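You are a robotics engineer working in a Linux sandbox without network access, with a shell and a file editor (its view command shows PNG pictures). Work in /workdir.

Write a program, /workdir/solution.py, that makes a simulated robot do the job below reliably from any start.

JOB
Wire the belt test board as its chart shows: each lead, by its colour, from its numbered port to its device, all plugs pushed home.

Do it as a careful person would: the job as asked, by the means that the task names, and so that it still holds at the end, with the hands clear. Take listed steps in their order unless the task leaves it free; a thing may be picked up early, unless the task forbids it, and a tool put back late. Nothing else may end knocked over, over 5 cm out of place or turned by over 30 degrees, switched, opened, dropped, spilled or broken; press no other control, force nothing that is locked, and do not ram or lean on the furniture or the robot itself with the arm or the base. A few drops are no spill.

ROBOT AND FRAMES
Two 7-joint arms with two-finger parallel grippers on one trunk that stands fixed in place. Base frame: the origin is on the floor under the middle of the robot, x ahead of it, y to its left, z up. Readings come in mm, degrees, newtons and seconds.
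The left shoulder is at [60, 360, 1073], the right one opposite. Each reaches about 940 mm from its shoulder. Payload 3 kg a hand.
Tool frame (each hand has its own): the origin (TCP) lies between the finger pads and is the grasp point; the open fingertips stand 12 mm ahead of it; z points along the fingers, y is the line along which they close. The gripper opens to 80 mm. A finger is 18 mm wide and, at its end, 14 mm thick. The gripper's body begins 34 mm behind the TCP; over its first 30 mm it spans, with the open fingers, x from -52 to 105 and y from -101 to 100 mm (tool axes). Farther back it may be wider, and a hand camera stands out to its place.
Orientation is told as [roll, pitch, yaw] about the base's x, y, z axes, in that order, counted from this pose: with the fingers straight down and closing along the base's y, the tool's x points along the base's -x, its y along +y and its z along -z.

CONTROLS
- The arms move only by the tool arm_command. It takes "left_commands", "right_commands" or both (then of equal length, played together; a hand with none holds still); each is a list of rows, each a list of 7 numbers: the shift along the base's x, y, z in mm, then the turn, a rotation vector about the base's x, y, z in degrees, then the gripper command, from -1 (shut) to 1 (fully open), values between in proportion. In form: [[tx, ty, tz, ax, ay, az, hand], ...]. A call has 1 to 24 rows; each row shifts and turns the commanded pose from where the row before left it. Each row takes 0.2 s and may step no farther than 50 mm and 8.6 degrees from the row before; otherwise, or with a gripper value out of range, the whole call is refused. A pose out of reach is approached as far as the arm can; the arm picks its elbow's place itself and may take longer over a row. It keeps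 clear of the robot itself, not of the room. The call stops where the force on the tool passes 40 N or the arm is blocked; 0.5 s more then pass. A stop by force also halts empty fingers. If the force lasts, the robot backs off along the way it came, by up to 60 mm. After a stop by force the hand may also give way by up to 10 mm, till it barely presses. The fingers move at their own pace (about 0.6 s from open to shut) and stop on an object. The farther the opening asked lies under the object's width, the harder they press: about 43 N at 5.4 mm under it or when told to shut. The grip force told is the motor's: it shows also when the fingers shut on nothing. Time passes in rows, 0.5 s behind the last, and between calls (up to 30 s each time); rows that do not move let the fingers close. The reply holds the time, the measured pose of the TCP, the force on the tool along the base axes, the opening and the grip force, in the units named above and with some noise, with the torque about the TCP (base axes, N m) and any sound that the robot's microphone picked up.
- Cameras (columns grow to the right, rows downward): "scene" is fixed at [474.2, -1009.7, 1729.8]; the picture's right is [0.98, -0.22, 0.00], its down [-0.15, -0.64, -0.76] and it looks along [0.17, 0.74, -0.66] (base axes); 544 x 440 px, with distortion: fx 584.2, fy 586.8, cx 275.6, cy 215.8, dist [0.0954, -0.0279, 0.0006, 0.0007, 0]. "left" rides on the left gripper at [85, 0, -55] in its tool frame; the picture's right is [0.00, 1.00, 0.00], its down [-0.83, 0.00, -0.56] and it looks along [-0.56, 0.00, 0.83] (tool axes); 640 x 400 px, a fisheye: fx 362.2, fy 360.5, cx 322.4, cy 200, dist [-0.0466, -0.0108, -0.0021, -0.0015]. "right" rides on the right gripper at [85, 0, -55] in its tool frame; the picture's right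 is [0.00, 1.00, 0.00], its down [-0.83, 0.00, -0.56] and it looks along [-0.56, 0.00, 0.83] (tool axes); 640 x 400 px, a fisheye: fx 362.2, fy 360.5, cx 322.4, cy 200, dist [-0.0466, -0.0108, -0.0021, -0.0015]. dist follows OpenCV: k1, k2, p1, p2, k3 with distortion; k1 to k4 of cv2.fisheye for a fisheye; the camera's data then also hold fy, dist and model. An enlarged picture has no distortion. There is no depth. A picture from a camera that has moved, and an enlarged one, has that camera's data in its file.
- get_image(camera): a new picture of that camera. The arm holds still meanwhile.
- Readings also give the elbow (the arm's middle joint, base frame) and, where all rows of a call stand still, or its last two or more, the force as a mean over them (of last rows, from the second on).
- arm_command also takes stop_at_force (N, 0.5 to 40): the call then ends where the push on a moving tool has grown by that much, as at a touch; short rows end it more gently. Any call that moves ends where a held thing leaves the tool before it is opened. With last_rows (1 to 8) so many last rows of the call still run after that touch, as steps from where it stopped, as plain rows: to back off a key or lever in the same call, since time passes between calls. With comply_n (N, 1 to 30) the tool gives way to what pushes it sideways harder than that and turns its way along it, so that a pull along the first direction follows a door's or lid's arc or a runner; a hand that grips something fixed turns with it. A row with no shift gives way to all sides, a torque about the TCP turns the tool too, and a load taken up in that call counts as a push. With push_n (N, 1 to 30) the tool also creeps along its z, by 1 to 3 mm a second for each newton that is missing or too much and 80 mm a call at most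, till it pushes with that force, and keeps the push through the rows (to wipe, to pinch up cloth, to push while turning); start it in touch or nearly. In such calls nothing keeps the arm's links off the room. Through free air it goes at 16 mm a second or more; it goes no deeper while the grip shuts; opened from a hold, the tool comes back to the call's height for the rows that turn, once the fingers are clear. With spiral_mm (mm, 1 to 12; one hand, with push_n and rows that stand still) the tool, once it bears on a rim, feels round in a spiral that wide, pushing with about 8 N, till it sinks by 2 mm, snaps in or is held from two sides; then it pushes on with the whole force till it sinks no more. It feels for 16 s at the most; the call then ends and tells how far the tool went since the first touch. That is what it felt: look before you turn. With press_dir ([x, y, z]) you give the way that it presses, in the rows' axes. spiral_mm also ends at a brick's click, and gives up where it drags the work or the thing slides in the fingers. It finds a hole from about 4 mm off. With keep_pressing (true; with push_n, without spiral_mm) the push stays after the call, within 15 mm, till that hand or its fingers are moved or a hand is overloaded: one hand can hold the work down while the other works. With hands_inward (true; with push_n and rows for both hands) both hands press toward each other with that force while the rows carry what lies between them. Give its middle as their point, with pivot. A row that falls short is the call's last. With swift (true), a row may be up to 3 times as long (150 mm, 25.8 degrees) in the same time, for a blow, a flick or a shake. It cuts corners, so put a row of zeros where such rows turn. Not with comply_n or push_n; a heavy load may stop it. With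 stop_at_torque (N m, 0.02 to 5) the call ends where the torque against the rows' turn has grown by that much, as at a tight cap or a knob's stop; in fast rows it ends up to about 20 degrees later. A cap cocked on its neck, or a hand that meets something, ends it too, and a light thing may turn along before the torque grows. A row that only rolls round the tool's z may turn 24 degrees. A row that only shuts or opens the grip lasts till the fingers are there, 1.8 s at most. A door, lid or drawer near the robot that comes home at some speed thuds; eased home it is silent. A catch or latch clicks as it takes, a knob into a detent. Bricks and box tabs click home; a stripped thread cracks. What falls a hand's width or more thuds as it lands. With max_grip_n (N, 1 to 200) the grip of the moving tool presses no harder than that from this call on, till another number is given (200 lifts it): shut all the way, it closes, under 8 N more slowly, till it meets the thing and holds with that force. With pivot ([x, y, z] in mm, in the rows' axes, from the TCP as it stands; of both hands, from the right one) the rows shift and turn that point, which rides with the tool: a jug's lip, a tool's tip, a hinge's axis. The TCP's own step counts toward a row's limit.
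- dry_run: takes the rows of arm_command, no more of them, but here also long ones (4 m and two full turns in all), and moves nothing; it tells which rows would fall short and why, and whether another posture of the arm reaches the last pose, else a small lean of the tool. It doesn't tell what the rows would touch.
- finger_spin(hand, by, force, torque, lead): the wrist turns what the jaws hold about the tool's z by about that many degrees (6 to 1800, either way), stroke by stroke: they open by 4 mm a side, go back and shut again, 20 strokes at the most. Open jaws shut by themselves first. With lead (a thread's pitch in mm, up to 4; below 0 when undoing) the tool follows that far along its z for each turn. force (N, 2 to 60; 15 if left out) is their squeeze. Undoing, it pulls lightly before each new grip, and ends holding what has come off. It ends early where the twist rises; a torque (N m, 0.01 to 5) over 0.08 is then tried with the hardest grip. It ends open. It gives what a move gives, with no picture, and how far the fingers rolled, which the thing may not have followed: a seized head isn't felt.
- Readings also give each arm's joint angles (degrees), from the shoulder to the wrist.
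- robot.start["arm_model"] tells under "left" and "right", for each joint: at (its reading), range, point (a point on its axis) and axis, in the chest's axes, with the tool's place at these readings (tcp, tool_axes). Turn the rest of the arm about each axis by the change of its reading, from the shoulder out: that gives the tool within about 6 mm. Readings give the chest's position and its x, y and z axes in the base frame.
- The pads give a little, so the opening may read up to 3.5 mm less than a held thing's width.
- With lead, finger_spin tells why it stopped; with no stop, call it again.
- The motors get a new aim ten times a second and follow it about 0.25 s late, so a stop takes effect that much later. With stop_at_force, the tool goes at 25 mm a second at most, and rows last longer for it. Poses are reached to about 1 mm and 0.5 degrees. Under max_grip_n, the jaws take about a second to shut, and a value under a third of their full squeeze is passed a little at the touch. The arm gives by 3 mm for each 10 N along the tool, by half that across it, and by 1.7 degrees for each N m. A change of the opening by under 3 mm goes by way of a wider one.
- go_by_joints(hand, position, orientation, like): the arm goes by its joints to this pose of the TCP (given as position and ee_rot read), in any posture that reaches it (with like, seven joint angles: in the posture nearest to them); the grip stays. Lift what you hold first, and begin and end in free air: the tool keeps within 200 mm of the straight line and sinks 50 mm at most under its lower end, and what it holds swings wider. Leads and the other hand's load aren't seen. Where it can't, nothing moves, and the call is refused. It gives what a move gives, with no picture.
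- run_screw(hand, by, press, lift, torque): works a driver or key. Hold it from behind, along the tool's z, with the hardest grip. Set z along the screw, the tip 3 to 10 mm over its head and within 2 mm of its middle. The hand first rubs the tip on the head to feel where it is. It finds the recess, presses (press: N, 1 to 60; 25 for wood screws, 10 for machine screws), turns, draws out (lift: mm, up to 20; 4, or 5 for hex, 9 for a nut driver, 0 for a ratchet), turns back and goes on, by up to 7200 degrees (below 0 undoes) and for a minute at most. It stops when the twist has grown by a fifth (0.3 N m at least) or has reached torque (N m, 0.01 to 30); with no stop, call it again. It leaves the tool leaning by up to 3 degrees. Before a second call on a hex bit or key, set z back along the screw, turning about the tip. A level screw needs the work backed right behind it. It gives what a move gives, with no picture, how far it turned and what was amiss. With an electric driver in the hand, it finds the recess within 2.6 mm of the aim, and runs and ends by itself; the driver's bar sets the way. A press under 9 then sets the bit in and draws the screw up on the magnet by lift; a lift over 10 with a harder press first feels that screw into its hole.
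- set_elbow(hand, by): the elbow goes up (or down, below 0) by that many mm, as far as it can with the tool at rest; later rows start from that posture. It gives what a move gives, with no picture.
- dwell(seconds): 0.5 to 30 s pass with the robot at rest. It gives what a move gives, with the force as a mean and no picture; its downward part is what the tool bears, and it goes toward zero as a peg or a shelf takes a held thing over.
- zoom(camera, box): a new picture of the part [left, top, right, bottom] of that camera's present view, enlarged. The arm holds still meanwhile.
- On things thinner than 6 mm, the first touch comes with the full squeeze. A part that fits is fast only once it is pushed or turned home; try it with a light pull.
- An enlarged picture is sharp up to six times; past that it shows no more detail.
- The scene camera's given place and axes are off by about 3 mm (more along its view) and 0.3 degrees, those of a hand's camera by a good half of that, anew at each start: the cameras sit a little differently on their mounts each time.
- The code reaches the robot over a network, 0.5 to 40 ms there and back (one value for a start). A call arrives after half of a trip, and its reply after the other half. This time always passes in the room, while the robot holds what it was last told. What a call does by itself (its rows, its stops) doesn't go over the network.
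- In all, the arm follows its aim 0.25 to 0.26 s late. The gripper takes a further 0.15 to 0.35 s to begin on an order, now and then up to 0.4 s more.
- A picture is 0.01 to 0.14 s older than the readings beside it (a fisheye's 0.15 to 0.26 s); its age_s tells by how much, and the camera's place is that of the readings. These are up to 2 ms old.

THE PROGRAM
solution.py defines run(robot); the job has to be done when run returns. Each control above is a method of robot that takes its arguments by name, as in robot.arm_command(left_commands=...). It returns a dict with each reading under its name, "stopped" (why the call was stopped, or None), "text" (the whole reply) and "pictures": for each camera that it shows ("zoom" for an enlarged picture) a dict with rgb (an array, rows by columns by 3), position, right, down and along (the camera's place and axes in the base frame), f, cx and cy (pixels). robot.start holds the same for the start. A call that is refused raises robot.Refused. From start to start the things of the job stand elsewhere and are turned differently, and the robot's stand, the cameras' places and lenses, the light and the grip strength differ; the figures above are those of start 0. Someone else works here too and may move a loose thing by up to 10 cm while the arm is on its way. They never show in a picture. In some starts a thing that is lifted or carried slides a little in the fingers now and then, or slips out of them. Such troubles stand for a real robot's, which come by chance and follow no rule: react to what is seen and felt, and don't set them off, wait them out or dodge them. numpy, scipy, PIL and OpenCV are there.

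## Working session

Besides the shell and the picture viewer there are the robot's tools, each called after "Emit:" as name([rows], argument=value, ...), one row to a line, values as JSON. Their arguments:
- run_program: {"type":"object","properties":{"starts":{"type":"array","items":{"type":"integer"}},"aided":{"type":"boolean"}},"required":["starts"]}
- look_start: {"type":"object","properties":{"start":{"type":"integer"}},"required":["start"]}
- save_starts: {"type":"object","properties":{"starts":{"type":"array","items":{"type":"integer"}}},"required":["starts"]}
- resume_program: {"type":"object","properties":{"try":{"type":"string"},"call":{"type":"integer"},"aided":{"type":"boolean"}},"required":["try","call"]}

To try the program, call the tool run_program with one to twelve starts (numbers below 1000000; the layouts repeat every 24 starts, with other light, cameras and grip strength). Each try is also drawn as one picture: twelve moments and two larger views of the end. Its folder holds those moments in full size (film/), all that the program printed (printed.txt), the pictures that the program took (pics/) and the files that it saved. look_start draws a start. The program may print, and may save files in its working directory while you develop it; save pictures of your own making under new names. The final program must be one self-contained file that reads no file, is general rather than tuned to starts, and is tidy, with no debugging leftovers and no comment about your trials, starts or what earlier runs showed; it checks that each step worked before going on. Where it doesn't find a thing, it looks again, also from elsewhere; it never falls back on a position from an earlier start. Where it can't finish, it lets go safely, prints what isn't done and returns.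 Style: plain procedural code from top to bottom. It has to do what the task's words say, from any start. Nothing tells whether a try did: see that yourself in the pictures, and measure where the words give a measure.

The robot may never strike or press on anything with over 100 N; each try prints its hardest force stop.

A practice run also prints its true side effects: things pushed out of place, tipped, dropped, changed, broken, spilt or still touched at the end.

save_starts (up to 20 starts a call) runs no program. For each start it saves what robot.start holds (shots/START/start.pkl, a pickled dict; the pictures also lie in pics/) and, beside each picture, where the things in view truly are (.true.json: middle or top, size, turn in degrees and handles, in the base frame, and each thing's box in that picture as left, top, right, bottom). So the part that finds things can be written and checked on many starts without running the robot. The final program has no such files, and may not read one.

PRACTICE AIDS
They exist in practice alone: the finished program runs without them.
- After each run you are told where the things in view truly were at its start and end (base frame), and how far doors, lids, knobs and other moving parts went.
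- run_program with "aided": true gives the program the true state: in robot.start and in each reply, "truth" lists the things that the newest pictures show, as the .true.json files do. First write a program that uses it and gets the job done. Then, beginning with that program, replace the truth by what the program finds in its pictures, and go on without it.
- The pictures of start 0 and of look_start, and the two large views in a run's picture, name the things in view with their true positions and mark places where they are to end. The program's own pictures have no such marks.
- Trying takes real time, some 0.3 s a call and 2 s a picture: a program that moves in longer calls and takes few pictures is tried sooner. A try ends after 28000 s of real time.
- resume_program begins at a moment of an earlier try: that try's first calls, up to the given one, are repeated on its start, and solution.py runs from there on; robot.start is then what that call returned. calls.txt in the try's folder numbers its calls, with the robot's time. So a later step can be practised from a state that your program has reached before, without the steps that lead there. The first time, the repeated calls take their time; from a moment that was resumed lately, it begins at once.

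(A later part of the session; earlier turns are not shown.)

Emit:
run_program(starts=[0,2,3,4,5,7,8,10,13,18], aided=true)

```text
start 0: the program ran to its end; ended at 754 s after 444 calls; force stops 0; side effects: none; picture: runs/024_start0/film.png
truly, at the start (base frame, mm): yellow lead middle [710.0, 349.0, 743.0]; yellow plug middle [683.0, 208.0, 747.0], turned -1.0 degrees; yellow plug middle [731.0, 207.0, 747.0], turned 178.0 degrees; green lead middle [543.0, -318.0, 741.0]; green plug middle [573.0, -178.0, 747.0], turned -23.0 degrees; green plug middle [617.0, -196.0, 747.0], turned -23.0 degrees; orange lead middle [641.0, 374.0, 743.0]; orange plug middle [586.0, 242.0, 747.0], turned -12.0 degrees; orange plug middle [632.0, 231.0, 747.0], turned 167.0 degrees; blue lead middle [641.0, -333.0, 743.0]; blue plug middle [683.0, -196.0, 747.0], turned 153.0 degrees; blue plug middle [725.0, -217.0, 747.0], turned 152.0 degrees; purple lead middle [561.0, 84.0, 743.0]; purple plug middle [605.0, -53.0, 747.0], turned -152.0 degrees; purple plug middle [647.0, -30.0, 747.0], turned -152.0 degrees
truly, at the end (base frame, mm): yellow lead middle [669.0, -46.0, 776.0]; yellow plug middle [770.0, 84.0, 792.0], turned 95.0 degrees; yellow plug middle [770.0, -175.0, 792.0], turned 96.0 degrees; green lead middle [750.0, -693.0, 750.0]; green plug middle [892.0, -583.0, 748.0], turned 154.0 degrees; orange lead middle [680.0, -172.0, 776.0]; orange plug middle [770.0, 0.0, 792.0], turned 91.0 degrees; orange plug middle [770.0, -345.0, 791.0], turned -98.0 degrees; blue lead middle [661.0, 82.0, 778.0]; blue plug middle [770.0, -42.0, 792.0], turned -80.0 degrees; blue plug middle [770.0, 210.0, 792.0], turned -91.0 degrees; purple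 lead middle [638.0, -167.0, 763.0]; purple plug middle [770.0, -255.0, 792.0], turned -91.0 degrees; purple plug middle [770.0, -84.0, 792.0], turned 91.0 degrees
Stopped: no loose plug could be found and reached
Not done: 2 of the green lead's plugs.
end 754.3 turns 20

start 2: the program ran to its end; ended at 881 s after 531 calls; force stops 0; side effects: wi blue lead a on the floor; wi blue lead b on the floor; picture: runs/024_start2/film.png
truly, at the start (base frame, mm): yellow lead middle [749.0, 258.0, 743.0]; yellow plug middle [698.0, 130.0, 747.0], turned -22.0 degrees; yellow plug middle [742.0, 112.0, 747.0], turned 157.0 degrees; green lead middle [585.0, -398.0, 743.0]; green plug middle [583.0, -254.0, 747.0], turned 0.0 degrees; green plug middle [630.0, -261.0, 747.0], turned -8.0 degrees; orange lead middle [634.0, 294.0, 743.0]; orange plug middle [609.0, 153.0, 747.0], turned 1.0 degrees; orange plug middle [657.0, 153.0, 747.0], turned 0.0 degrees; blue lead middle [663.0, -391.0, 743.0]; blue plug middle [676.0, -249.0, 747.0], turned 165.0 degrees; blue plug middle [722.0, -261.0, 747.0], turned 164.0 degrees; purple lead middle [629.0, 48.0, 743.0]; purple plug middle [585.0, -83.0, 747.0], turned 0.0 degrees; purple plug middle [632.0, -83.0, 747.0], turned 179.0 degrees
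truly, at the end (base frame, mm): yellow lead middle [667.0, -94.0, 778.0]; yellow plug middle [770.0, 34.0, 792.0], turned 93.0 degrees; yellow plug middle [770.0, -225.0, 792.0], turned 84.0 degrees; green lead middle [665.0, 137.0, 775.0]; green plug middle [770.0, -8.0, 792.0], turned -86.0 degrees; green plug middle [770.0, 285.0, 792.0], turned -91.0 degrees; orange lead middle [683.0, -223.0, 777.0]; orange plug middle [770.0, -50.0, 792.0], turned 93.0 degrees; orange plug middle [770.0, -395.0, 792.0], turned -93.0 degrees; blue lead middle [534.0, -696.0, 122.0]; blue plug middle [478.0, -615.0, 16.0], turned 156.0 degrees; blue plug middle [434.0, -729.0, 15.0], turned 103.0 degrees; purple lead middle [643.0, -205.0, 764.0]; purple plug middle [770.0, -305.0, 792.0], turned 91.0 degrees; purple plug middle [770.0, -134.0, 792.0], turned -140.0 degrees
Stopped: no loose plug could be found and reached
Not done: 2 of the blue lead's plugs.
end 880.7 turns 24

start 3: the program ran to its end; ended at 831 s after 492 calls; force stops 0; side effects: none; picture: runs/024_start3/film.png
truly, at the start (base frame, mm): yellow lead middle [693.0, 271.0, 743.0]; yellow plug middle [691.0, 128.0, 747.0], turned 9.0 degrees; yellow plug middle [738.0, 135.0, 747.0], turned -172.0 degrees; green lead middle [622.0, -397.0, 743.0]; green plug middle [570.0, -258.0, 747.0], turned -167.0 degrees; green plug middle [619.0, -257.0, 747.0], turned -170.0 degrees; orange lead middle [626.0, 358.0, 743.0]; orange plug middle [578.0, 223.0, 747.0], turned -9.0 degrees; orange plug middle [625.0, 215.0, 747.0], turned 170.0 degrees; blue lead middle [633.0, -317.0, 748.0]; blue plug middle [707.0, -183.0, 747.0], turned 146.0 degrees; blue plug middle [732.0,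 -232.0, 747.0], turned 154.0 degrees; purple lead middle [517.0, 78.0, 725.0]; purple plug middle [572.0, -52.0, 747.0], turned -146.0 degrees; purple plug middle [611.0, -24.0, 747.0], turned -143.0 degrees
truly, at the end (base frame, mm): yellow lead middle [665.0, -46.0, 777.0]; yellow plug middle [770.0, 84.0, 792.0], turned -91.0 degrees; yellow plug middle [770.0, -175.0, 792.0], turned 98.0 degrees; green lead middle [667.0, 188.0, 776.0]; green plug middle [770.0, 42.0, 792.0], turned 86.0 degrees; green plug middle [770.0, 335.0, 792.0], turned -92.0 degrees; orange lead middle [677.0, -172.0, 779.0]; orange plug middle [770.0, 0.0, 792.0], turned -91.0 degrees; orange plug middle [770.0, -345.0, 792.0], turned -94.0 degrees; blue lead middle [677.0, 84.0, 785.0]; blue plug middle [770.0, 209.0, 792.0], turned 95.0 degrees; blue plug middle [770.0, -42.0, 792.0], turned 101.0 degrees; purple lead middle [637.0, -165.0, 766.0]; purple plug middle [770.0, -255.0, 792.0], turned -89.0 degrees; purple plug middle [770.0, -84.0, 792.0], turned 90.0 degrees
All leads are wired as the chart shows, and all plugs were seen to be home.
end 830.8 turns 16

start 4: the program ran to its end; ended at 970 s after 572 calls; force stops 0; side effects: none; picture: runs/024_start4/film.png
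truly, at the start (base frame, mm): yellow lead middle [751.0, 321.0, 743.0]; yellow plug middle [691.0, 206.0, 747.0], turned -37.0 degrees; yellow plug middle [729.0, 177.0, 747.0], turned 142.0 degrees; green lead middle [633.0, -388.0, 744.0]; green plug middle [576.0, -253.0, 747.0], turned 15.0 degrees; green plug middle [618.0, -248.0, 747.0], turned 15.0 degrees; orange lead middle [620.0, 319.0, 743.0]; orange plug middle [573.0, 184.0, 747.0], turned -9.0 degrees; orange plug middle [620.0, 176.0, 747.0], turned 170.0 degrees; blue lead middle [685.0, -391.0, 744.0]; blue plug middle [673.0, -250.0, 747.0], turned 175.0 degrees; blue plug middle [721.0, -251.0, 747.0], turned 175.0 degrees; purple lead middle [644.0, 82.0, 743.0]; purple plug middle [649.0, -53.0, 747.0], turned 18.0 degrees; purple plug middle [695.0, -39.0, 747.0], turned -163.0 degrees
truly, at the end (base frame, mm): yellow lead middle [671.0, -41.0, 774.0]; yellow plug middle [770.0, 84.0, 792.0], turned -91.0 degrees; yellow plug middle [770.0, -175.0, 792.0], turned -90.0 degrees; green lead middle [658.0, 191.0, 779.0]; green plug middle [770.0, 42.0, 792.0], turned -89.0 degrees; green plug middle [770.0, 335.0, 792.0], turned 88.0 degrees; orange lead middle [700.0, -173.0, 782.0]; orange plug middle [770.0, -345.0, 792.0], turned -90.0 degrees; orange plug middle [770.0, 0.0, 792.0], turned -156.0 degrees; blue lead middle [676.0, 85.0, 785.0]; blue plug middle [770.0, 210.0, 792.0], turned 90.0 degrees; blue plug middle [770.0, -42.0, 792.0], turned 92.0 degrees; purple lead middle [643.0, -167.0, 763.0]; purple plug middle [770.0, -255.0, 792.0], turned 89.0 degrees; purple plug middle [770.0, -84.0, 792.0], turned 91.0 degrees
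All leads are wired as the chart shows, and all plugs were seen to be home.
end 970.4 turns 21

start 5: the program ran to its end; ended at 879 s after 522 calls; force stops 0; side effects: none; picture: runs/024_start5/film.png
truly, at the start (base frame, mm): yellow lead middle [660.0, 402.0, 744.0]; yellow plug middle [674.0, 259.0, 747.0], turned 19.0 degrees; yellow plug middle [723.0, 273.0, 748.0], turned -96.0 degrees; green lead middle [559.0, -317.0, 743.0]; green plug middle [579.0, -175.0, 747.0], turned -18.0 degrees; green plug middle [625.0, -190.0, 747.0], turned -18.0 degrees; orange lead middle [721.0, 319.0, 743.0]; orange plug middle [684.0, 181.0, 747.0], turned 174.0 degrees; orange plug middle [731.0, 176.0, 747.0], turned 174.0 degrees; blue lead middle [700.0, -278.0, 743.0]; blue plug middle [696.0, -135.0, 747.0], turned 172.0 degrees; blue plug middle [743.0, -142.0, 747.0], turned 171.0 degrees; purple lead middle [617.0, 120.0, 743.0]; purple plug middle [635.0, -22.0, 747.0], turned 17.0 degrees; purple plug middle [681.0, -9.0, 747.0], turned -164.0 degrees
truly, at the end (base frame, mm): yellow lead middle [680.0, 1.0, 778.0]; yellow plug middle [770.0, 134.0, 792.0], turned -87.0 degrees; yellow plug middle [770.0, -125.0, 792.0], turned -91.0 degrees; green plug middle [656.0, -568.0, 765.0], turned -96.0 degrees; orange lead middle [674.0, -116.0, 774.0]; orange plug middle [770.0, 50.0, 792.0], turned -92.0 degrees; orange plug middle [770.0, -295.0, 792.0], turned 101.0 degrees; blue lead middle [670.0, 132.0, 773.0]; blue plug middle [770.0, 8.0, 792.0], turned 93.0 degrees; blue plug middle [770.0, 260.0, 792.0], turned 88.0 degrees; purple lead middle [639.0, -115.0, 763.0]; purple plug middle [770.0, -205.0, 792.0],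 turned 92.0 degrees; purple plug middle [770.0, -34.0, 792.0], turned 93.0 degrees
Stopped: no loose plug could be found and reached
Not done: 2 of the green lead's plugs.
end 879.4 turns 23

start 7: the program ran to its end; ended at 901 s after 532 calls; force stops 0; side effects: none; picture: runs/024_start7/film.png
truly, at the start (base frame, mm): yellow lead middle [684.0, 291.0, 743.0]; yellow plug middle [692.0, 148.0, 748.0], turned 53.0 degrees; yellow plug middle [738.0, 158.0, 747.0], turned -168.0 degrees; green lead middle [631.0, -405.0, 743.0]; green plug middle [586.0, -282.0, 747.0], turned -3.0 degrees; green plug middle [635.0, -251.0, 747.0], turned 8.0 degrees; orange lead middle [642.0, 183.0, 743.0]; orange plug middle [683.0, 70.0, 747.0], turned 2.0 degrees; orange plug middle [731.0, 72.0, 747.0], turned -178.0 degrees; blue lead middle [663.0, -418.0, 746.0]; blue plug middle [688.0, -278.0, 748.0], turned 166.0 degrees; blue plug middle [731.0, -292.0, 747.0], turned -19.0 degrees; purple lead middle [582.0, -15.0, 743.0]; purple plug middle [614.0, -155.0, 747.0], turned 23.0 degrees; purple plug middle [658.0, -136.0, 747.0], turned -158.0 degrees
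truly, at the end (base frame, mm): yellow lead middle [687.0, -101.0, 780.0]; yellow plug middle [770.0, 34.0, 792.0], turned 94.0 degrees; yellow plug middle [770.0, -225.0, 792.0], turned -94.0 degrees; green lead middle [665.0, 139.0, 775.0]; green plug middle [770.0, -8.0, 792.0], turned -88.0 degrees; green plug middle [770.0, 285.0, 792.0], turned -86.0 degrees; orange lead middle [684.0, -227.0, 772.0]; orange plug middle [770.0, -50.0, 792.0], turned 91.0 degrees; orange plug middle [770.0, -395.0, 792.0], turned 92.0 degrees; blue lead middle [667.0, 32.0, 775.0]; blue plug middle [770.0, -92.0, 792.0], turned -90.0 degrees; blue plug middle [770.0, 160.0, 793.0], turned -97.0 degrees; purple lead middle [640.0, -214.0, 761.0]; purple plug middle [770.0, -305.0, 792.0], turned -122.0 degrees; purple plug middle [770.0, -134.0, 792.0], turned 91.0 degrees
All leads are wired as the chart shows, and all plugs were seen to be home.
end 900.8 turns 19

start 8: the program ran to its end; ended at 883 s after 506 calls; force stops 0; side effects: none; picture: runs/024_start8/film.png
truly, at the start (base frame, mm): yellow lead middle [726.0, 345.0, 743.0]; yellow plug middle [678.0, 207.0, 747.0], turned -10.0 degrees; yellow plug middle [706.0, 209.0, 747.0], turned -19.0 degrees; green lead middle [627.0, -323.0, 743.0]; green plug middle [581.0, -188.0, 747.0], turned 18.0 degrees; green plug middle [629.0, -180.0, 747.0], turned 10.0 degrees; orange lead middle [721.0, 242.0, 744.0]; orange plug middle [689.0, 102.0, 747.0], turned 177.0 degrees; orange plug middle [736.0, 99.0, 747.0], turned 176.0 degrees; blue lead middle [729.0, -386.0, 743.0]; blue plug middle [668.0, -256.0, 747.0], turned -165.0 degrees; blue plug middle [715.0, -243.0, 747.0],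 turned -166.0 degrees; purple lead middle [687.0, 57.0, 743.0]; purple plug middle [701.0, -62.0, 747.0], turned -12.0 degrees; purple plug middle [747.0, -72.0, 747.0], turned 168.0 degrees
truly, at the end (base frame, mm): yellow lead middle [669.0, -46.0, 776.0]; yellow plug middle [770.0, 84.0, 792.0], turned 95.0 degrees; yellow plug middle [770.0, -175.0, 792.0], turned 91.0 degrees; green lead middle [665.0, 188.0, 774.0]; green plug middle [770.0, 42.0, 792.0], turned -86.0 degrees; green plug middle [770.0, 335.0, 792.0], turned -87.0 degrees; orange lead middle [678.0, -172.0, 774.0]; orange plug middle [770.0, 0.0, 792.0], turned -94.0 degrees; orange plug middle [770.0, -345.0, 791.0], turned -99.0 degrees; blue lead middle [675.0, 83.0, 783.0]; blue plug middle [770.0, 209.0, 792.0], turned 99.0 degrees; blue plug middle [770.0, -42.0, 792.0], turned -90.0 degrees; purple lead middle [647.0, -197.0, 765.0]; purple plug middle [770.0, -255.0, 792.0], turned -91.0 degrees; purple plug middle [770.0, -84.0, 792.0], turned 94.0 degrees
All leads are wired as the chart shows, and all plugs were seen to be home.
end 882.5 turns 18

start 10: the program ran to its end; ended at 819 s after 483 calls; force stops 1, the hardest at 40 N; side effects: none; picture: runs/024_start10/film.png
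truly, at the start (base frame, mm): yellow lead middle [742.0, 431.0, 743.0]; yellow plug middle [669.0, 309.0, 747.0], turned 156.0 degrees; yellow plug middle [713.0, 290.0, 747.0], turned 157.0 degrees; green lead middle [633.0, -298.0, 743.0]; green plug middle [569.0, -169.0, 747.0], turned 40.0 degrees; green plug middle [615.0, -155.0, 747.0], turned 17.0 degrees; orange lead middle [576.0, 397.0, 743.0]; orange plug middle [563.0, 254.0, 747.0], turned 5.0 degrees; orange plug middle [611.0, 258.0, 747.0], turned -176.0 degrees; blue lead middle [754.0, -310.0, 745.0]; blue plug middle [690.0, -186.0, 747.0], turned -155.0 degrees; blue plug middle [733.0, -166.0, 747.0], turned 25.0 degrees; purple lead middle [656.0, 198.0, 743.0]; purple plug middle [578.0, 86.0, 747.0], turned -11.0 degrees; purple plug middle [624.0, 76.0, 747.0], turned 168.0 degrees
truly, at the end (base frame, mm): yellow lead middle [673.0, -19.0, 780.0]; yellow plug middle [770.0, 134.0, 792.0], turned 93.0 degrees; yellow plug middle [770.0, -125.0, 791.0], turned 94.0 degrees; green lead middle [662.0, 238.0, 775.0]; green plug middle [770.0, 92.0, 792.0], turned 92.0 degrees; green plug middle [770.0, 385.0, 792.0], turned -89.0 degrees; orange lead middle [678.0, -123.0, 779.0]; orange plug middle [770.0, 50.0, 792.0], turned 93.0 degrees; orange plug middle [770.0, -295.0, 792.0], turned 90.0 degrees; blue lead middle [659.0, 132.0, 778.0]; blue plug middle [770.0, 8.0, 792.0], turned 90.0 degrees; blue plug middle [770.0, 260.0, 792.0], turned -87.0 degrees; purple lead middle [660.0, -112.0, 762.0]; purple plug middle [770.0, -34.0, 792.0], turned 145.0 degrees; purple plug middle [770.0, -205.0, 792.0], turned -93.0 degrees
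All leads are wired as the chart shows, and all plugs were seen to be home.
end 819.0 turns 16

start 13: the program ran to its end; ended at 847 s after 477 calls; force stops 0; side effects: none; picture: runs/024_start13/film.png
truly, at the start (base frame, mm): yellow lead middle [708.0, 298.0, 743.0]; yellow plug middle [682.0, 157.0, 747.0], turned -1.0 degrees; yellow plug middle [729.0, 156.0, 747.0], turned 179.0 degrees; green lead middle [567.0, -320.0, 743.0]; green plug middle [578.0, -177.0, 747.0], turned -12.0 degrees; green plug middle [624.0, -188.0, 747.0], turned -13.0 degrees; orange lead middle [570.0, 384.0, 743.0]; orange plug middle [592.0, 243.0, 747.0], turned 20.0 degrees; orange plug middle [637.0, 258.0, 747.0], turned -162.0 degrees; blue lead middle [704.0, -365.0, 743.0]; blue plug middle [677.0, -225.0, 747.0], turned -179.0 degrees; blue plug middle [725.0, -223.0, 747.0], turned -180.0 degrees; purple lead middle [675.0, 114.0, 743.0]; purple plug middle [662.0, 0.0, 747.0], turned -29.0 degrees; purple plug middle [704.0, -23.0, 747.0], turned 150.0 degrees
truly, at the end (base frame, mm): yellow lead middle [671.0, -46.0, 774.0]; yellow plug middle [770.0, 84.0, 791.0], turned 99.0 degrees; yellow plug middle [770.0, -175.0, 792.0], turned 100.0 degrees; green lead middle [667.0, 188.0, 775.0]; green plug middle [770.0, 42.0, 792.0], turned -90.0 degrees; green plug middle [770.0, 335.0, 792.0], turned -93.0 degrees; orange lead middle [679.0, -173.0, 773.0]; orange plug middle [770.0, 0.0, 792.0], turned -92.0 degrees; orange plug middle [770.0, -345.0, 792.0], turned 90.0 degrees; blue lead middle [661.0, 90.0, 770.0]; blue plug middle [770.0, -42.0, 792.0], turned -90.0 degrees; blue plug middle [770.0, 210.0, 792.0], turned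 85.0 degrees; purple lead middle [649.0, -200.0, 765.0]; purple plug middle [770.0, -255.0, 792.0], turned -91.0 degrees; purple plug middle [770.0, -84.0, 792.0], turned 107.0 degrees
All leads are wired as the chart shows, and all plugs were seen to be home.
end 846.5 turns 16

start 18: the program ran to its end; ended at 833 s after 513 calls; force stops 0; side effects: none; picture: runs/024_start18/film.png
truly, at the start (base frame, mm): yellow lead middle [692.0, 475.0, 743.0]; yellow plug middle [674.0, 333.0, 747.0], turned 3.0 degrees; yellow plug middle [721.0, 335.0, 747.0], turned -178.0 degrees; green lead middle [692.0, -325.0, 744.0]; green plug middle [696.0, -182.0, 747.0], turned 169.0 degrees; green plug middle [743.0, -191.0, 747.0], turned 169.0 degrees; orange lead middle [620.0, 504.0, 743.0]; orange plug middle [582.0, 366.0, 747.0], turned -5.0 degrees; orange plug middle [629.0, 361.0, 747.0], turned 174.0 degrees; blue lead middle [684.0, -221.0, 743.0]; blue plug middle [679.0, -78.0, 747.0], turned 172.0 degrees; blue plug middle [727.0, -84.0, 747.0], turned 171.0 degrees; purple lead middle [676.0, 155.0, 743.0]; purple plug middle [575.0, 53.0, 747.0], turned -35.0 degrees; purple plug middle [614.0, 25.0, 747.0], turned 144.0 degrees
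truly, at the end (base frame, mm): yellow lead middle [665.0, 54.0, 777.0]; yellow plug middle [770.0, 184.0, 792.0], turned 103.0 degrees; yellow plug middle [770.0, -75.0, 792.0], turned 90.0 degrees; green lead middle [665.0, -523.0, 743.0]; green plug middle [791.0, -537.0, 748.0], turned 176.0 degrees; green plug middle [811.0, -511.0, 747.0], turned 101.0 degrees; orange lead middle [683.0, -72.0, 779.0]; orange plug middle [770.0, 100.0, 792.0], turned 91.0 degrees; orange plug middle [770.0, -245.0, 792.0], turned -91.0 degrees; blue plug middle [678.0, -513.0, 765.0], turned -18.0 degrees; purple lead middle [638.0, -70.0, 765.0]; purple plug middle [770.0, -155.0, 792.0], turned -91.0 degrees; purple plug middle [770.0, 16.0, 792.0], turned 92.0 degrees
Stopped: no loose plug could be found and reached
Not done: 2 of the green lead's plugs.
Not done: 2 of the blue lead's plugs.
end 832.6 turns 27
```

```bash
cd /workdir; for s in 0 2 5 18; do echo "== $s"; python3 lg.py runs/024_start$s | sed -E 's/;fit \[[^]]*\]//g; s/;push \[[^]]*\] \[[^]]*\] S/;P/g; s/;low [0-9.-]+ //g' | cut -c1-230; done
```

```text
== 0

1 t=66 n38 R blue>pull - c0.0 yaw -2 s-1 w14 b235 at -177,-418 ;~- c0.0 ;gap 3.4
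2 t=104 n60 R green>pull - c0.0 yaw 60 s-1 w14 b235 at -237,-372 ;~- c0.0 ;gap 3.2
3 t=144 n82 R purple>-255 direct c0.0 yaw -61 s1 w23 b8 at -182,-46 ;~direct c0.0 ;gap 14.1 ;tow 84.93385061838686 0.0 False  1.0 ;P True
4 t=199 n111 R purple>-84 direct c0.0 yaw 90 s-1 w23 b8 at -191,106 ;~direct c0.0 ;gap 14.0  0.99 ;P True
5 t=245 n141 L orange>0 direct c0.0 yaw -103 s1 w23 b8 at -195,250 ;~direct c0.0 ;gap 13.5 ;tow 340.0 0.2 False  0.98 ;P True
6 t=302 n173 L orange>-345 relay c0.0 yaw 82 s-1 w23 b8 at -173,360 ;~relay c0.0 ;gap 13.7 ;spot (([-160., -176., 14.]), (-75.0))
7 t=340 n194 R orange>-345 direct c0.0 yaw -81 s-1 w23 b8 at -163,-167 ;~direct c0.0 ;gap 14.1  0.99 ;P True
8 t=383 n221 L yellow>84 direct c1.9 yaw -92 s1 w57 b8 at -116,216 ;~direct c1.8 ;gap 13.4 ;tow 414.0 0.1 False  0.99 ;P True
9 t=440 n254 L yellow>-175 relay c0.0 yaw 67 s-1 w23 b8 at -125,414 ;~relay c0.0 ;gap 14.0 ;spot (([-160., 176., 14.]), (90.0))
10 t=476 n277 R yellow>-175 direct c0.0 yaw 77 s-1 w23 b8 at -164,170 ;~direct c0.0 ;gap 14.1  1.0 ;P True
11 t=522 n304 R green>42 direct c4.1 yaw 147 s-1 w62 b12 at -238,-454 ;~direct c5.3 ;gap 13.8 ;tow -328.0 0.6 False ;STOP n314 in row 21 (right hand): the held thing left the tool; the commanded pose is now the measured one [683.7
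12 t=555 n321 R blue>shift - c0.9 yaw 105 s1 w14 b38 at -94,-545 ;~- c1.0 ;gap 2.9 ;shift [ -61. -489. 14.] [ -46. -537. 14.] 0.8
13 t=585 n339 R blue>-42 direct c0.0 yaw 93 s-1 w23 b8 at -124,-510 ;~direct c0.0 ;gap 13.7 ;tow -382.0 0.0 False  0.99 ;P True
14 t=635 n367 R blue>210 relay c1.2 yaw -59 s1 w44 b8 at -155,-387 ;~relay c0.7 ;gap 14.3 ;spot (([-160., 208., 14.]), (75.0))
15 t=673 n389 L blue>210 direct c0.0 yaw 92 s-1 w23 b8 at -156,191 ;~direct c0.0 ;gap 14.1  0.99 ;P True N N N N N ;end 754.3
== 2

1 t=64 n38 R green>pull - c0.0 yaw 21 s1 w14 b235 at -201,-442 ;~- c0.0 ;gap 3.4
2 t=103 n60 R blue>pull - c0.0 yaw 0 s1 w14 b235 at -144,-432 ;~- c0.0 ;gap 3.4
3 t=143 n83 R purple>-255 direct c0.4 yaw -76 s1 w28 b8 at -198,-25 ;~direct c0.4 ;gap 13.9 ;tow 84.77038940082838 0.0 False  0.99 ;P True
4 t=197 n112 R purple>-84 direct c0.0 yaw 90 s-1 w23 b8 at -139,80 ;~direct c0.0 ;gap 13.9  0.99 ;P True
5 t=242 n142 L orange>0 direct c0.0 yaw -87 s1 w23 b8 at -167,210 ;~direct c0.0 ;gap 13.7 ;tow 340.0 0.0 False  0.98 ;P True
6 t=296 n173 L orange>-345 relay c0.0 yaw 78 s-1 w23 b8 at -127,373 ;~relay c0.0 ;gap 14.3 ;spot (([-160., -160., 14.]), (-75.0))
7 t=334 n195 R orange>-345 direct c0.0 yaw -77 s1 w23 b8 at -159,-150 ;~direct c0.0 ;gap 14.1  0.98 ;P True
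8 t=377 n223 L yellow>shift - c8.1 yaw -29 s1 w49 b128 at -61,308 ;~- c8.0 ;gap 3.0 ;shift [-129. 200. 14.] [-89. 277. 14.] 0.8
9 t=410 n245 L yellow>shift - c2.6 yaw -30 s1 w19 b101 at -73,263 ;~- c2.6 ;gap 2.9 ;shift [-113. 160. 14.] [-129. 214. 14.] 1.2
10 t=441 n265 L yellow>84 direct c1.4 yaw -33 s1 w36 b8 at -72,132 ;~direct c3.0 ;gap 13.5 ;tow 414.0 0.1 False  0.97 ;P True
11 t=494 n295 L yellow>-175 relay c0.0 yaw 71 s-1 w23 b8 at -137,429 ;~relay c0.0 ;gap 14.0 ;spot (([-172., 192., 14.]), (90.0))
12 t=530 n317 R yellow>-175 direct c0.0 yaw 68 s-1 w23 b8 at -173,189 ;~direct c0.0 ;gap 14.0  0.99 ;P True
13 t=578 n346 R green>shift - c0.8 yaw 105 s1 w14 b38 at -181,-474 ;~- c1.0 ;gap 3.0 ;shift [-147. -422. 14.] [-166. -480. 14.] 0.8
14 t=608 n365 R green>shift - c1.5 yaw 73 s1 w14 b65 at -181,-497 ;~- c1.7 ;gap 2.7 ;shift [ -98. -440. 14.] [-137. -517. 14.] 0.8
15 t=639 n385 R green>shift - c2.2 yaw 86 s1 w14 b101 at -135,-555 ;~- c2.3 ;gap 3.2 ;shift [ -23. -517. 14.] [ -53. -590. 14.] 1.6
16 t=672 n403 R green>42 direct c0.0 yaw 68 s-1 w23 b8 at -122,-464 ;~direct c0.0 ;gap 14.1 ;tow -328.0 0.6 False  0.99 ;P True
17 t=725 n433 R green>335 relay c0.0 yaw -79 s1 w23 b8 at -162,-314 ;~relay c0.0 ;gap 14.1 ;spot (([-160., 272., 14.]), (75.0))
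18 t=764 n456 L green>335 direct c0.0 yaw 90 s-1 w23 b8 at -155,259 ;~direct c0.0 ;gap 14.1  0.99 ;P True
19 t=806 n483 R blue>-42 direct c0.0 yaw 79 s-1 w23 b8 at -14,-532 ;~direct c0.0 ;gap 13.9 ;tow -382.0 2.0 False ;STOP n494 in row 21 (right hand): the held thing left the tool; the commanded pose is now the measured one [690.5, -
== 5

1 t=122 n68 R blue>pull - c0.0 yaw 12 s1 w14 b235 at -92,-419 ;~- c0.0 ;gap 3.3
2 t=158 n87 R green>pull - c0.8 yaw 53 s1 w14 b215 at -229,-452 ;~- c0.4 ;gap 3.1
3 t=195 n107 R purple>-255 direct c0.0 yaw -72 s1 w23 b8 at -150,-66 ;~direct c0.0 ;gap 14.2 ;tow 55.15829985026349 1.2 False  0.99 ;P True ;seated purple -255 1.0 true (3, [771.0, -205.0, 792.0], 90)
4 t=249 n138 L purple>-84 direct c0.0 yaw 76 s-1 w23 b8 at -155,88 ;~direct c0.0 ;gap 14.3  0.98 ;P True
5 t=290 n163 L yellow>84 direct c5.7 yaw -72 s1 w23 b12 at -110,217 ;~direct c4.3 ;gap 13.6 ;tow 414.0 0.1 False  0.99 ;P True
6 t=340 n190 L yellow>-175 relay c0.0 yaw 83 s-1 w23 b8 at -153,455 ;~relay c0.0 ;gap 14.3 ;spot (([-148., -176., 14.]), (-75.0))
7 t=379 n211 R yellow>-175 direct c0.0 yaw -81 s1 w23 b8 at -153,-165 ;~direct c0.0 ;gap 13.8  0.98 ;P True
8 t=420 n238 L orange>0 direct c2.0 yaw -92 s1 w57 b8 at -117,148 ;~direct c1.9 ;gap 13.9 ;tow 340.0 0.0 False  0.97 ;P True N N ;anew orange ;tow 380.0 0.5 True  0.98 ;P True
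11 t=538 n302 L orange>-345 relay c0.0 yaw 86 s-1 w23 b8 at -210,333 ;~relay c0.0 ;gap 14.0 ;spot (([-172., 96., 14.]), (90.0))
12 t=573 n325 R orange>-345 direct c0.0 yaw 61 s-1 w23 b8 at -164,115 ;~direct c0.0 ;gap 14.0  0.99 ;P True
13 t=614 n353 R green>42 direct c0.3 yaw 122 s-1 w23 b8 at -177,-426 ;~direct c0.3 ;gap 14.0 ;tow -318.0 0.6 False ;STOP n364 in row 17 (right hand): the held thing left the tool; the commanded pose is now the measured one [684.0,
14 t=646 n371 R green>42 direct c0.1 yaw 74 s-1 w23 b8 at -65,-416 ;~direct c0.0 ;gap 14.1 ;tow -358.0 0.8 False ;STOP n385 in row 17 (right hand): the held thing left the tool; the commanded pose is now the measured one [688.1, -
15 t=678 n392 R blue>shift - c2.0 yaw 81 s-1 w14 b83 at -123,-565 ;~- c2.1 ;gap 3.5 ;shift [-173. -487. 14.] [-169. -573. 14.] 0.8
16 t=708 n411 R blue>-42 direct c0.0 yaw 97 s-1 w23 b8 at -171,-491 ;~direct c0.0 ;gap 13.9 ;tow -382.0 0.0 False  0.98 ;P True
17 t=758 n441 R blue>210 relay c0.7 yaw -89 s1 w34 b8 at -142,-387 ;~relay c0.4 ;gap 14.3 ;spot (([-160., 160., 14.]), (75.0))
18 t=794 n462 L blue>210 direct c0.0 yaw 85 s-1 w23 b8 at -156,151 ;~direct c0.0 ;gap 14.0  0.98 ;P True N N N N N ;end 879.4
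== 18

1 t=62 n38 R green>pull - c0.0 yaw 11 s1 w14 b235 at -105,-520 ;~- c0.0 ;gap 3.8
2 t=97 n58 R blue>pull - c2.4 yaw 85 s1 w14 b175 at -84,-465 ;~- c2.0 ;gap 3.5
3 t=134 n77 R purple>-84 direct c3.1 yaw 219 s-1 w28 b8 at -165,-67 ;~direct c3.1 ;gap 14.2 ;tow -414.0 0.5 False  0.99 ;P True
4 t=195 n108 R purple>-255 direct c0.0 yaw -77 s1 w23 b8 at -175,-414 ;~direct c0.0 ;gap 14.2  0.99 ;P True
5 t=237 n138 L orange>0 direct c0.0 yaw -95 s1 w23 b8 at -201,275 ;~direct c0.0 ;gap 14.4 ;tow 340.0 0.6 False  0.98 ;P True
6 t=289 n164 L orange>-345 relay c0.0 yaw 82 s-1 w23 b8 at -163,358 ;~relay c0.0 ;gap 14.5 ;spot (([-160., -304., 14.]), (-75.0))
7 t=330 n187 R orange>-345 direct c0.4 yaw -75 s1 w28 b8 at -163,-280 ;~direct c0.3 ;gap 14.3  0.96 ;P True
8 t=374 n216 L yellow>84 direct c0.0 yaw -89 s1 w23 b8 at -111,241 ;~direct c0.0 ;gap 14.3 ;tow 414.0 0.1 False  0.99 ;P True
9 t=430 n248 L yellow>-175 direct c0.0 yaw 76 s-1 w23 b8 at -149,440 ;~direct c0.0 ;gap 14.2  0.98 ;P True
10 t=476 n278 R blue>shift - c1.0 yaw 74 s-1 w14 b47 at -78,-538 ;~- c1.0 ;gap 3.4 ;shift [-110. -471. 14.] [-127. -519. 14.] 0.8
11 t=505 n298 R blue>-42 direct c0.0 yaw 92 s1 w23 b8 at -114,-502 ;~direct c0.0 ;gap 14.2 ;tow -382.0 2.0 False ;STOP n309 in row 19 (right hand): the held thing left the tool; the commanded pose is now the measured one [687.6, -
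12 t=537 n316 R green>shift - c0.8 yaw 108 s-1 w14 b38 at -140,-581 ;~- c1.0 ;gap 3.7 ;shift [-202. -551. 14.] [-188. -600. 14.] 0.8
13 t=573 n337 R green>shift - c0.8 yaw 87 s1 w14 b38 at -33,-537 ;~- c1.0 ;gap 3.2 ;shift [ 14. -494. 14.] [ 17. -543. 14.] 0.8 N N N ;short 625.4 [480.2, 379.9, 999.8] [602.3, 203.9, 990.7] right hand out of reach, approached as 
18 t=638 n384 R green>shift - c1.5 yaw 112 s1 w25 b38 at -190,-597 ;~- c1.0 ;gap 2.8 ;shift [-169. -538. 14.] [-146. -568. 14.] 0.8
19 t=668 n404 R green>shift - c0.8 yaw 116 s1 w14 b38 at -142,-574 ;~- c0.8 ;gap 3.4 ;shift [-120. -508. 14.] [-100. -545. 14.] 0.8
20 t=697 n422 R green>shift - c0.8 yaw 71 s1 w14 b38 at -105,-547 ;~- c1.0 ;gap 3.5 ;shift [ -48. -518. 14.] [ -58. -567. 14.] 0.8
21 t=729 n442 R green>shift - c0.9 yaw 40 s1 w14 b38 at -61,-558 ;~- c1.0 ;gap 3.5 ;shift [ 3. -563. 14.] [ -24. -593. 14.] 0.8
22 t=759 n462 R green>shift - c2.1 yaw 18 s1 w35 b38 at -44,-578 ;~- c1.4 ;gap 3.7 ;shift [ 3. -618. 14.] [ -46. -633. 14.] 0.8 N N N N N ;end 832.6
```

```bash
cd /workdir; cat at.py; grep -h STOP runs/024_start*/log.txt | cut -c1-220; ls runs/024_start0 runs/024_start0/film; cat pl.py
```

```text
import sys,glob,re
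d=sys.argv[1]; t0,t1=map(float,sys.argv[2:4])
ts=[float(l.split()[1]) for l in open(d+'/calls.txt') if l.split()[3] in('get_image','zoom')]
fs=sorted((f for f in glob.glob(d+'/pics/*.png') if not f.split('/')[-1].startswith('000')),key=lambda f:int(f.split('/')[-1].split('_')[0]))
if len(ts)!=len(fs): print('mismatch',len(ts),len(fs),file=sys.stderr)
print(' '.join(f for t,f in zip(ts,fs) if t0<=t<=t1))
STOP n314 in row 21 (right hand): the held thing left the tool; the commanded pose is now the measured one [683.7, -397.7, 1215.5] [-0.2, -38.7, 7.4]
STOP n309 in row 19 (right hand): the held thing left the tool; the commanded pose is now the measured one [687.6, -352.7, 1210.9] [-0.2, -38.3, 5.4]
STOP n494 in row 21 (right hand): the held thing left the tool; the commanded pose is now the measured one [690.5, -494.4, 1225.2] [-0.4, -38.9, 2.5]
STOP n364 in row 17 (right hand): the held thing left the tool; the commanded pose is now the measured one [684.0, -343.6, 1201.6] [-0.1, -37.8, 9.8]
STOP n385 in row 17 (right hand): the held thing left the tool; the commanded pose is now the measured one [688.1, -380.8, 1216.0] [-0.1, -38.4, 3.3]
STOP n286 in row 6 (left hand): the arm was blocked (forearm on something outside); the commanded pose is now th [524.5, 327.4, 995.1] [0.7, 1.0, -0.8]
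STOP n309 in row 3 (left hand): the arm was blocked (forearm on something outside); the commanded pose is now th [519.6, 331.1, 994.1] [0.4, 1.1, -1.0]
STOP n316 in row 6 (left hand): the arm was blocked (forearm on something outside); the commanded pose is now th [515.3, 336.5, 992.7] [1.0, 1.0, -0.6]
STOP n340 in row 3 (left hand): the arm was blocked (forearm on something outside); the commanded pose is now th [510.9, 339.5, 992.4] [0.2, 1.1, -0.7]
STOP n347 in row 6 (left hand): the arm was blocked (forearm on something outside); the commanded pose is now th [516.7, 334.4, 994.4] [0.6, 1.0, -0.7]
STOP n363 in row 3 (left hand): the arm was blocked (forearm on something outside); the commanded pose is now th [511.4, 339.1, 994.7] [0.2, 0.8, -1.1]
runs/024_start0:
calls.txt
closer01.pkl
closer01.png
closer02.pkl
closer02.png
closer03.pkl
closer03.png
closer04.pkl
closer04.png
closer05.pkl
closer05.png
closer06.pkl
closer06.png
closer07.pkl
closer07.png
closer08.pkl
closer08.png
closer09.pkl
closer09.png
closer10.pkl
closer10.png
closer11.pkl
closer11.png
closer12.pkl
closer12.png
closer13.pkl
closer13.png
closer14.pkl
closer14.png
closer15.pkl
closer15.png
film
film.png
fit03_01.png
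fit04_02.png
fit05_03.png
fit07_04.png
fit08_05.png
fit10_06.png
fit13_07.png
fit15_08.png
log.txt
pics
plan01.pkl
plan01.png
plan02.pkl
plan02.png
plan03.pkl
plan03.png
plan04.pkl
plan04.png
plan05.pkl
plan05.png
plan06.pkl
plan06.png
plan07.pkl
plan07.png
plan08.pkl
plan08.png
plan09.pkl
plan09.png
plan10.pkl
plan10.png
plan11.pkl
plan11.png
plan12.pkl
plan12.png
plan13.pkl
plan13.png
plan14.pkl
plan14.png
plan15.pkl
plan15.png
plan16.pkl
plan16.png
plan17.pkl
plan17.png
plan18.pkl
plan18.png
plan19.pkl
plan19.png
plan20.pkl
plan20.png
printed.txt
solution.py

runs/024_start0/film:
00_0s.png
01_26s.png
02_76s.png
03_102s.png
04_130s.png
05_170s.png
06_243s.png
07_306s.png
08_383s.png
09_480s.png
10_669s.png
11_754s.png
import sys,glob,cv2,numpy as np,os
d=sys.argv[1]; ks=[]
for a in sys.argv[2].split(','):
    a=a.split('-'); ks+=range(int(a[0]),int(a[-1])+1)
ims=[]
for k in ks:
    f=f'{d}/closer{k:02d}.png'
    if not os.path.exists(f) or len(sys.argv)<4: f=f'{d}/plan{k:02d}.png'
    if os.path.exists(f): ims.append(cv2.copyMakeBorder(cv2.resize(cv2.imread(f)[:,80:],None,fx=.55,fy=.55,interpolation=cv2.INTER_AREA),0,0,0,2,cv2.BORDER_CONSTANT,value=(90,90,90)))
while len(ims)%3: ims.append(ims[0]*0)
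cv2.imwrite(os.environ.get('O','v/a.png'),np.vstack([np.hstack(ims[i:i+3]) for i in range(0,len(ims),3)]))
```

View /workdir/runs/024_start0/film.png

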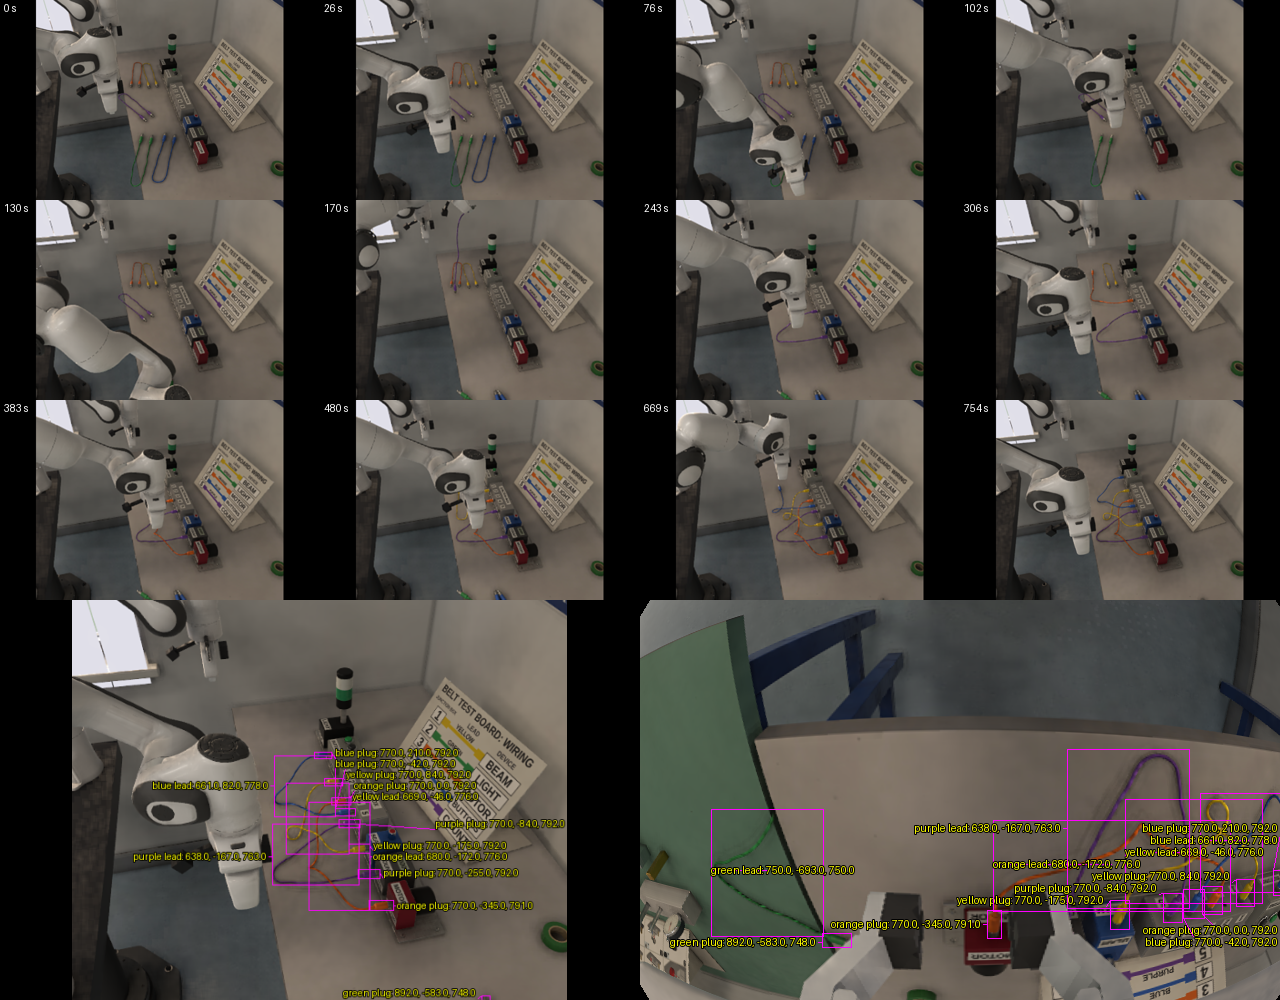

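```bash
cd /workdir; cat ms.py; for a in "0 515 556" "5 606 680" "18 498 538" "2 798 840"; do set -- $a; echo $a; python3 at.py runs/024_start$1 $2 $3; done
```

```text
import sys,glob,cv2,numpy as np,os
# ms.py out cols scale files...
out,cols,sc=sys.argv[1],int(sys.argv[2]),float(sys.argv[3]); ims=[]
for f in sys.argv[4:]:
    im=cv2.imread(f)
    if os.environ.get('C'):
        a=list(map(int,os.environ['C'].split(','))); im=im[a[1]:a[3],a[0]:a[2]]
    im=cv2.resize(im,None,fx=sc,fy=sc,interpolation=cv2.INTER_AREA if sc<1 else cv2.INTER_CUBIC)
    im=(255*(im/255.)**.75).astype(np.uint8)
    cv2.putText(im,os.path.basename(f)[:-4],(3,14),0,.5,(0,255,255)); ims.append(im)
h=max(i.shape[0] for i in ims); w=max(i.shape[1] for i in ims)
ims=[cv2.copyMakeBorder(i,0,h-i.shape[0]+2,0,w-i.shape[1]+2,cv2.BORDER_CONSTANT) for i in ims]
while len(ims)%cols: ims.append(ims[0]*0)
cv2.imwrite(out,np.vstack([np.hstack(ims[i:i+cols]) for i in range(0,len(ims),cols)]))
0 515 556
runs/024_start0/pics/341_right.png runs/024_start0/pics/343_right.png runs/024_start0/pics/345_left.png runs/024_start0/pics/348_right.png runs/024_start0/pics/359_right.png runs/024_start0/pics/361_right.png runs/024_start0/pics/363_left.png
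5 606 680
runs/024_start5/pics/391_right.png runs/024_start5/pics/393_right.png runs/024_start5/pics/395_left.png runs/024_start5/pics/398_right.png runs/024_start5/pics/410_right.png runs/024_start5/pics/412_right.png runs/024_start5/pics/414_left.png runs/024_start5/pics/417_right.png runs/024_start5/pics/432_right.png runs/024_start5/pics/434_right.png runs/024_start5/pics/436_left.png
18 498 538
runs/024_start18/pics/333_right.png runs/024_start18/pics/335_right.png runs/024_start18/pics/337_left.png runs/024_start18/pics/341_right.png runs/024_start18/pics/352_right.png runs/024_start18/pics/354_right.png runs/024_start18/pics/357_left.png
2 798 840
runs/024_start2/pics/528_left.png runs/024_start2/pics/530_left.png runs/024_start2/pics/532_right.png runs/024_start2/pics/535_right.png runs/024_start2/pics/546_right.png runs/024_start2/pics/548_right.png runs/024_start2/pics/551_left.png
```

```bash
cd /workdir; R=runs/024_start; python3 ms.py v/a.png 3 .7 ${R}0/pics/343_right.png ${R}0/pics/361_right.png ${R}5/pics/393_right.png ${R}5/pics/412_right.png ${R}5/pics/434_right.png ${R}18/pics/335_right.png ${R}18/pics/354_right.png ${R}2/pics/532_right.png ${R}2/pics/548_right.png
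```

```text
(no output)
```

View /workdir/v/a.png

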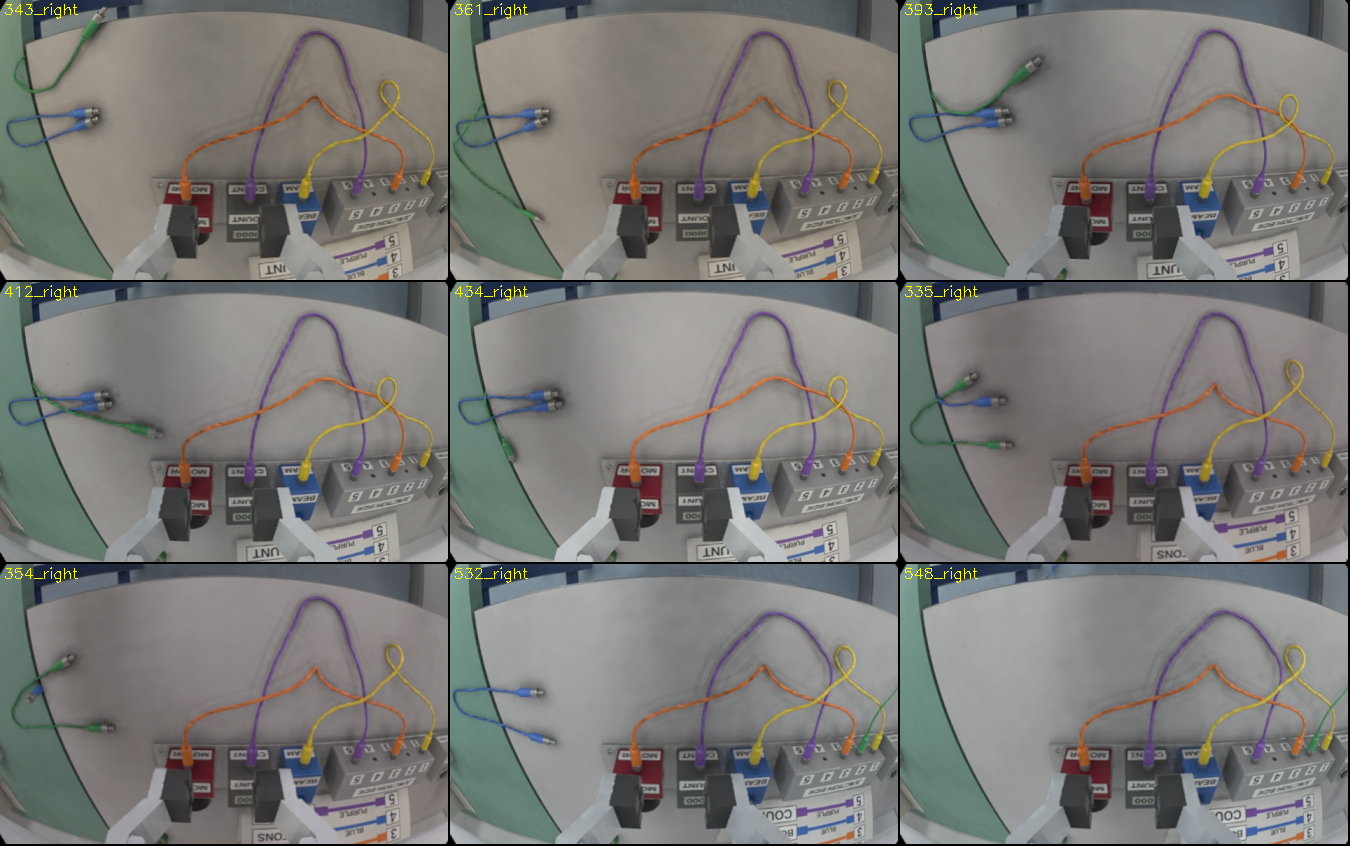

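```bash
cd /workdir; R=runs/024_start; f(){ python3 at.py ${R}$1 $2 $3; }; for a in "0 55 146" "5 110 197" "18 52 136" "18 462 480" "2 565 675"; do echo $a; f $a | sed 's#runs/024_start##g'; done
```

```text
0 55 146
0/pics/042_right.png 0/pics/044_right.png 0/pics/046_left.png 0/pics/050_right.png 0/pics/069_right.png 0/pics/072_right.png 0/pics/074_left.png 0/pics/078_right.png 0/pics/097_right.png 0/pics/099_right.png 0/pics/101_left.png
5 110 197
5/pics/078_right.png 5/pics/080_right.png 5/pics/082_left.png 5/pics/086_right.png 5/pics/101_right.png 5/pics/103_right.png 5/pics/105_left.png 5/pics/109_right.png 5/pics/124_right.png 5/pics/126_right.png 5/pics/129_left.png
18 52 136
18/pics/041_right.png 18/pics/043_right.png 18/pics/045_left.png 18/pics/049_right.png 18/pics/066_right.png 18/pics/068_right.png 18/pics/070_left.png 18/pics/074_right.png 18/pics/089_right.png 18/pics/091_right.png 18/pics/094_left.png
18 462 480
18/pics/312_left.png 18/pics/314_left.png 18/pics/316_right.png
2 565 675
2/pics/384_right.png 2/pics/387_right.png 2/pics/389_left.png 2/pics/392_right.png 2/pics/404_right.png 2/pics/406_right.png 2/pics/409_left.png 2/pics/412_right.png 2/pics/425_right.png 2/pics/427_right.png 2/pics/429_left.png 2/pics/433_right.png 2/pics/444_right.png 2/pics/446_right.png 2/pics/448_left.png
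```

```bash
cd /workdir; R=runs/024_start; C=0,0,400,330 python3 ms.py v/a.png 4 .85 ${R}0/pics/{044,072,099}_right.png ${R}5/pics/{080,103,126}_right.png ${R}18/pics/{043,068,091,316}_right.png ${R}2/pics/{387,446}_right.png
```

```text
(no output)
```

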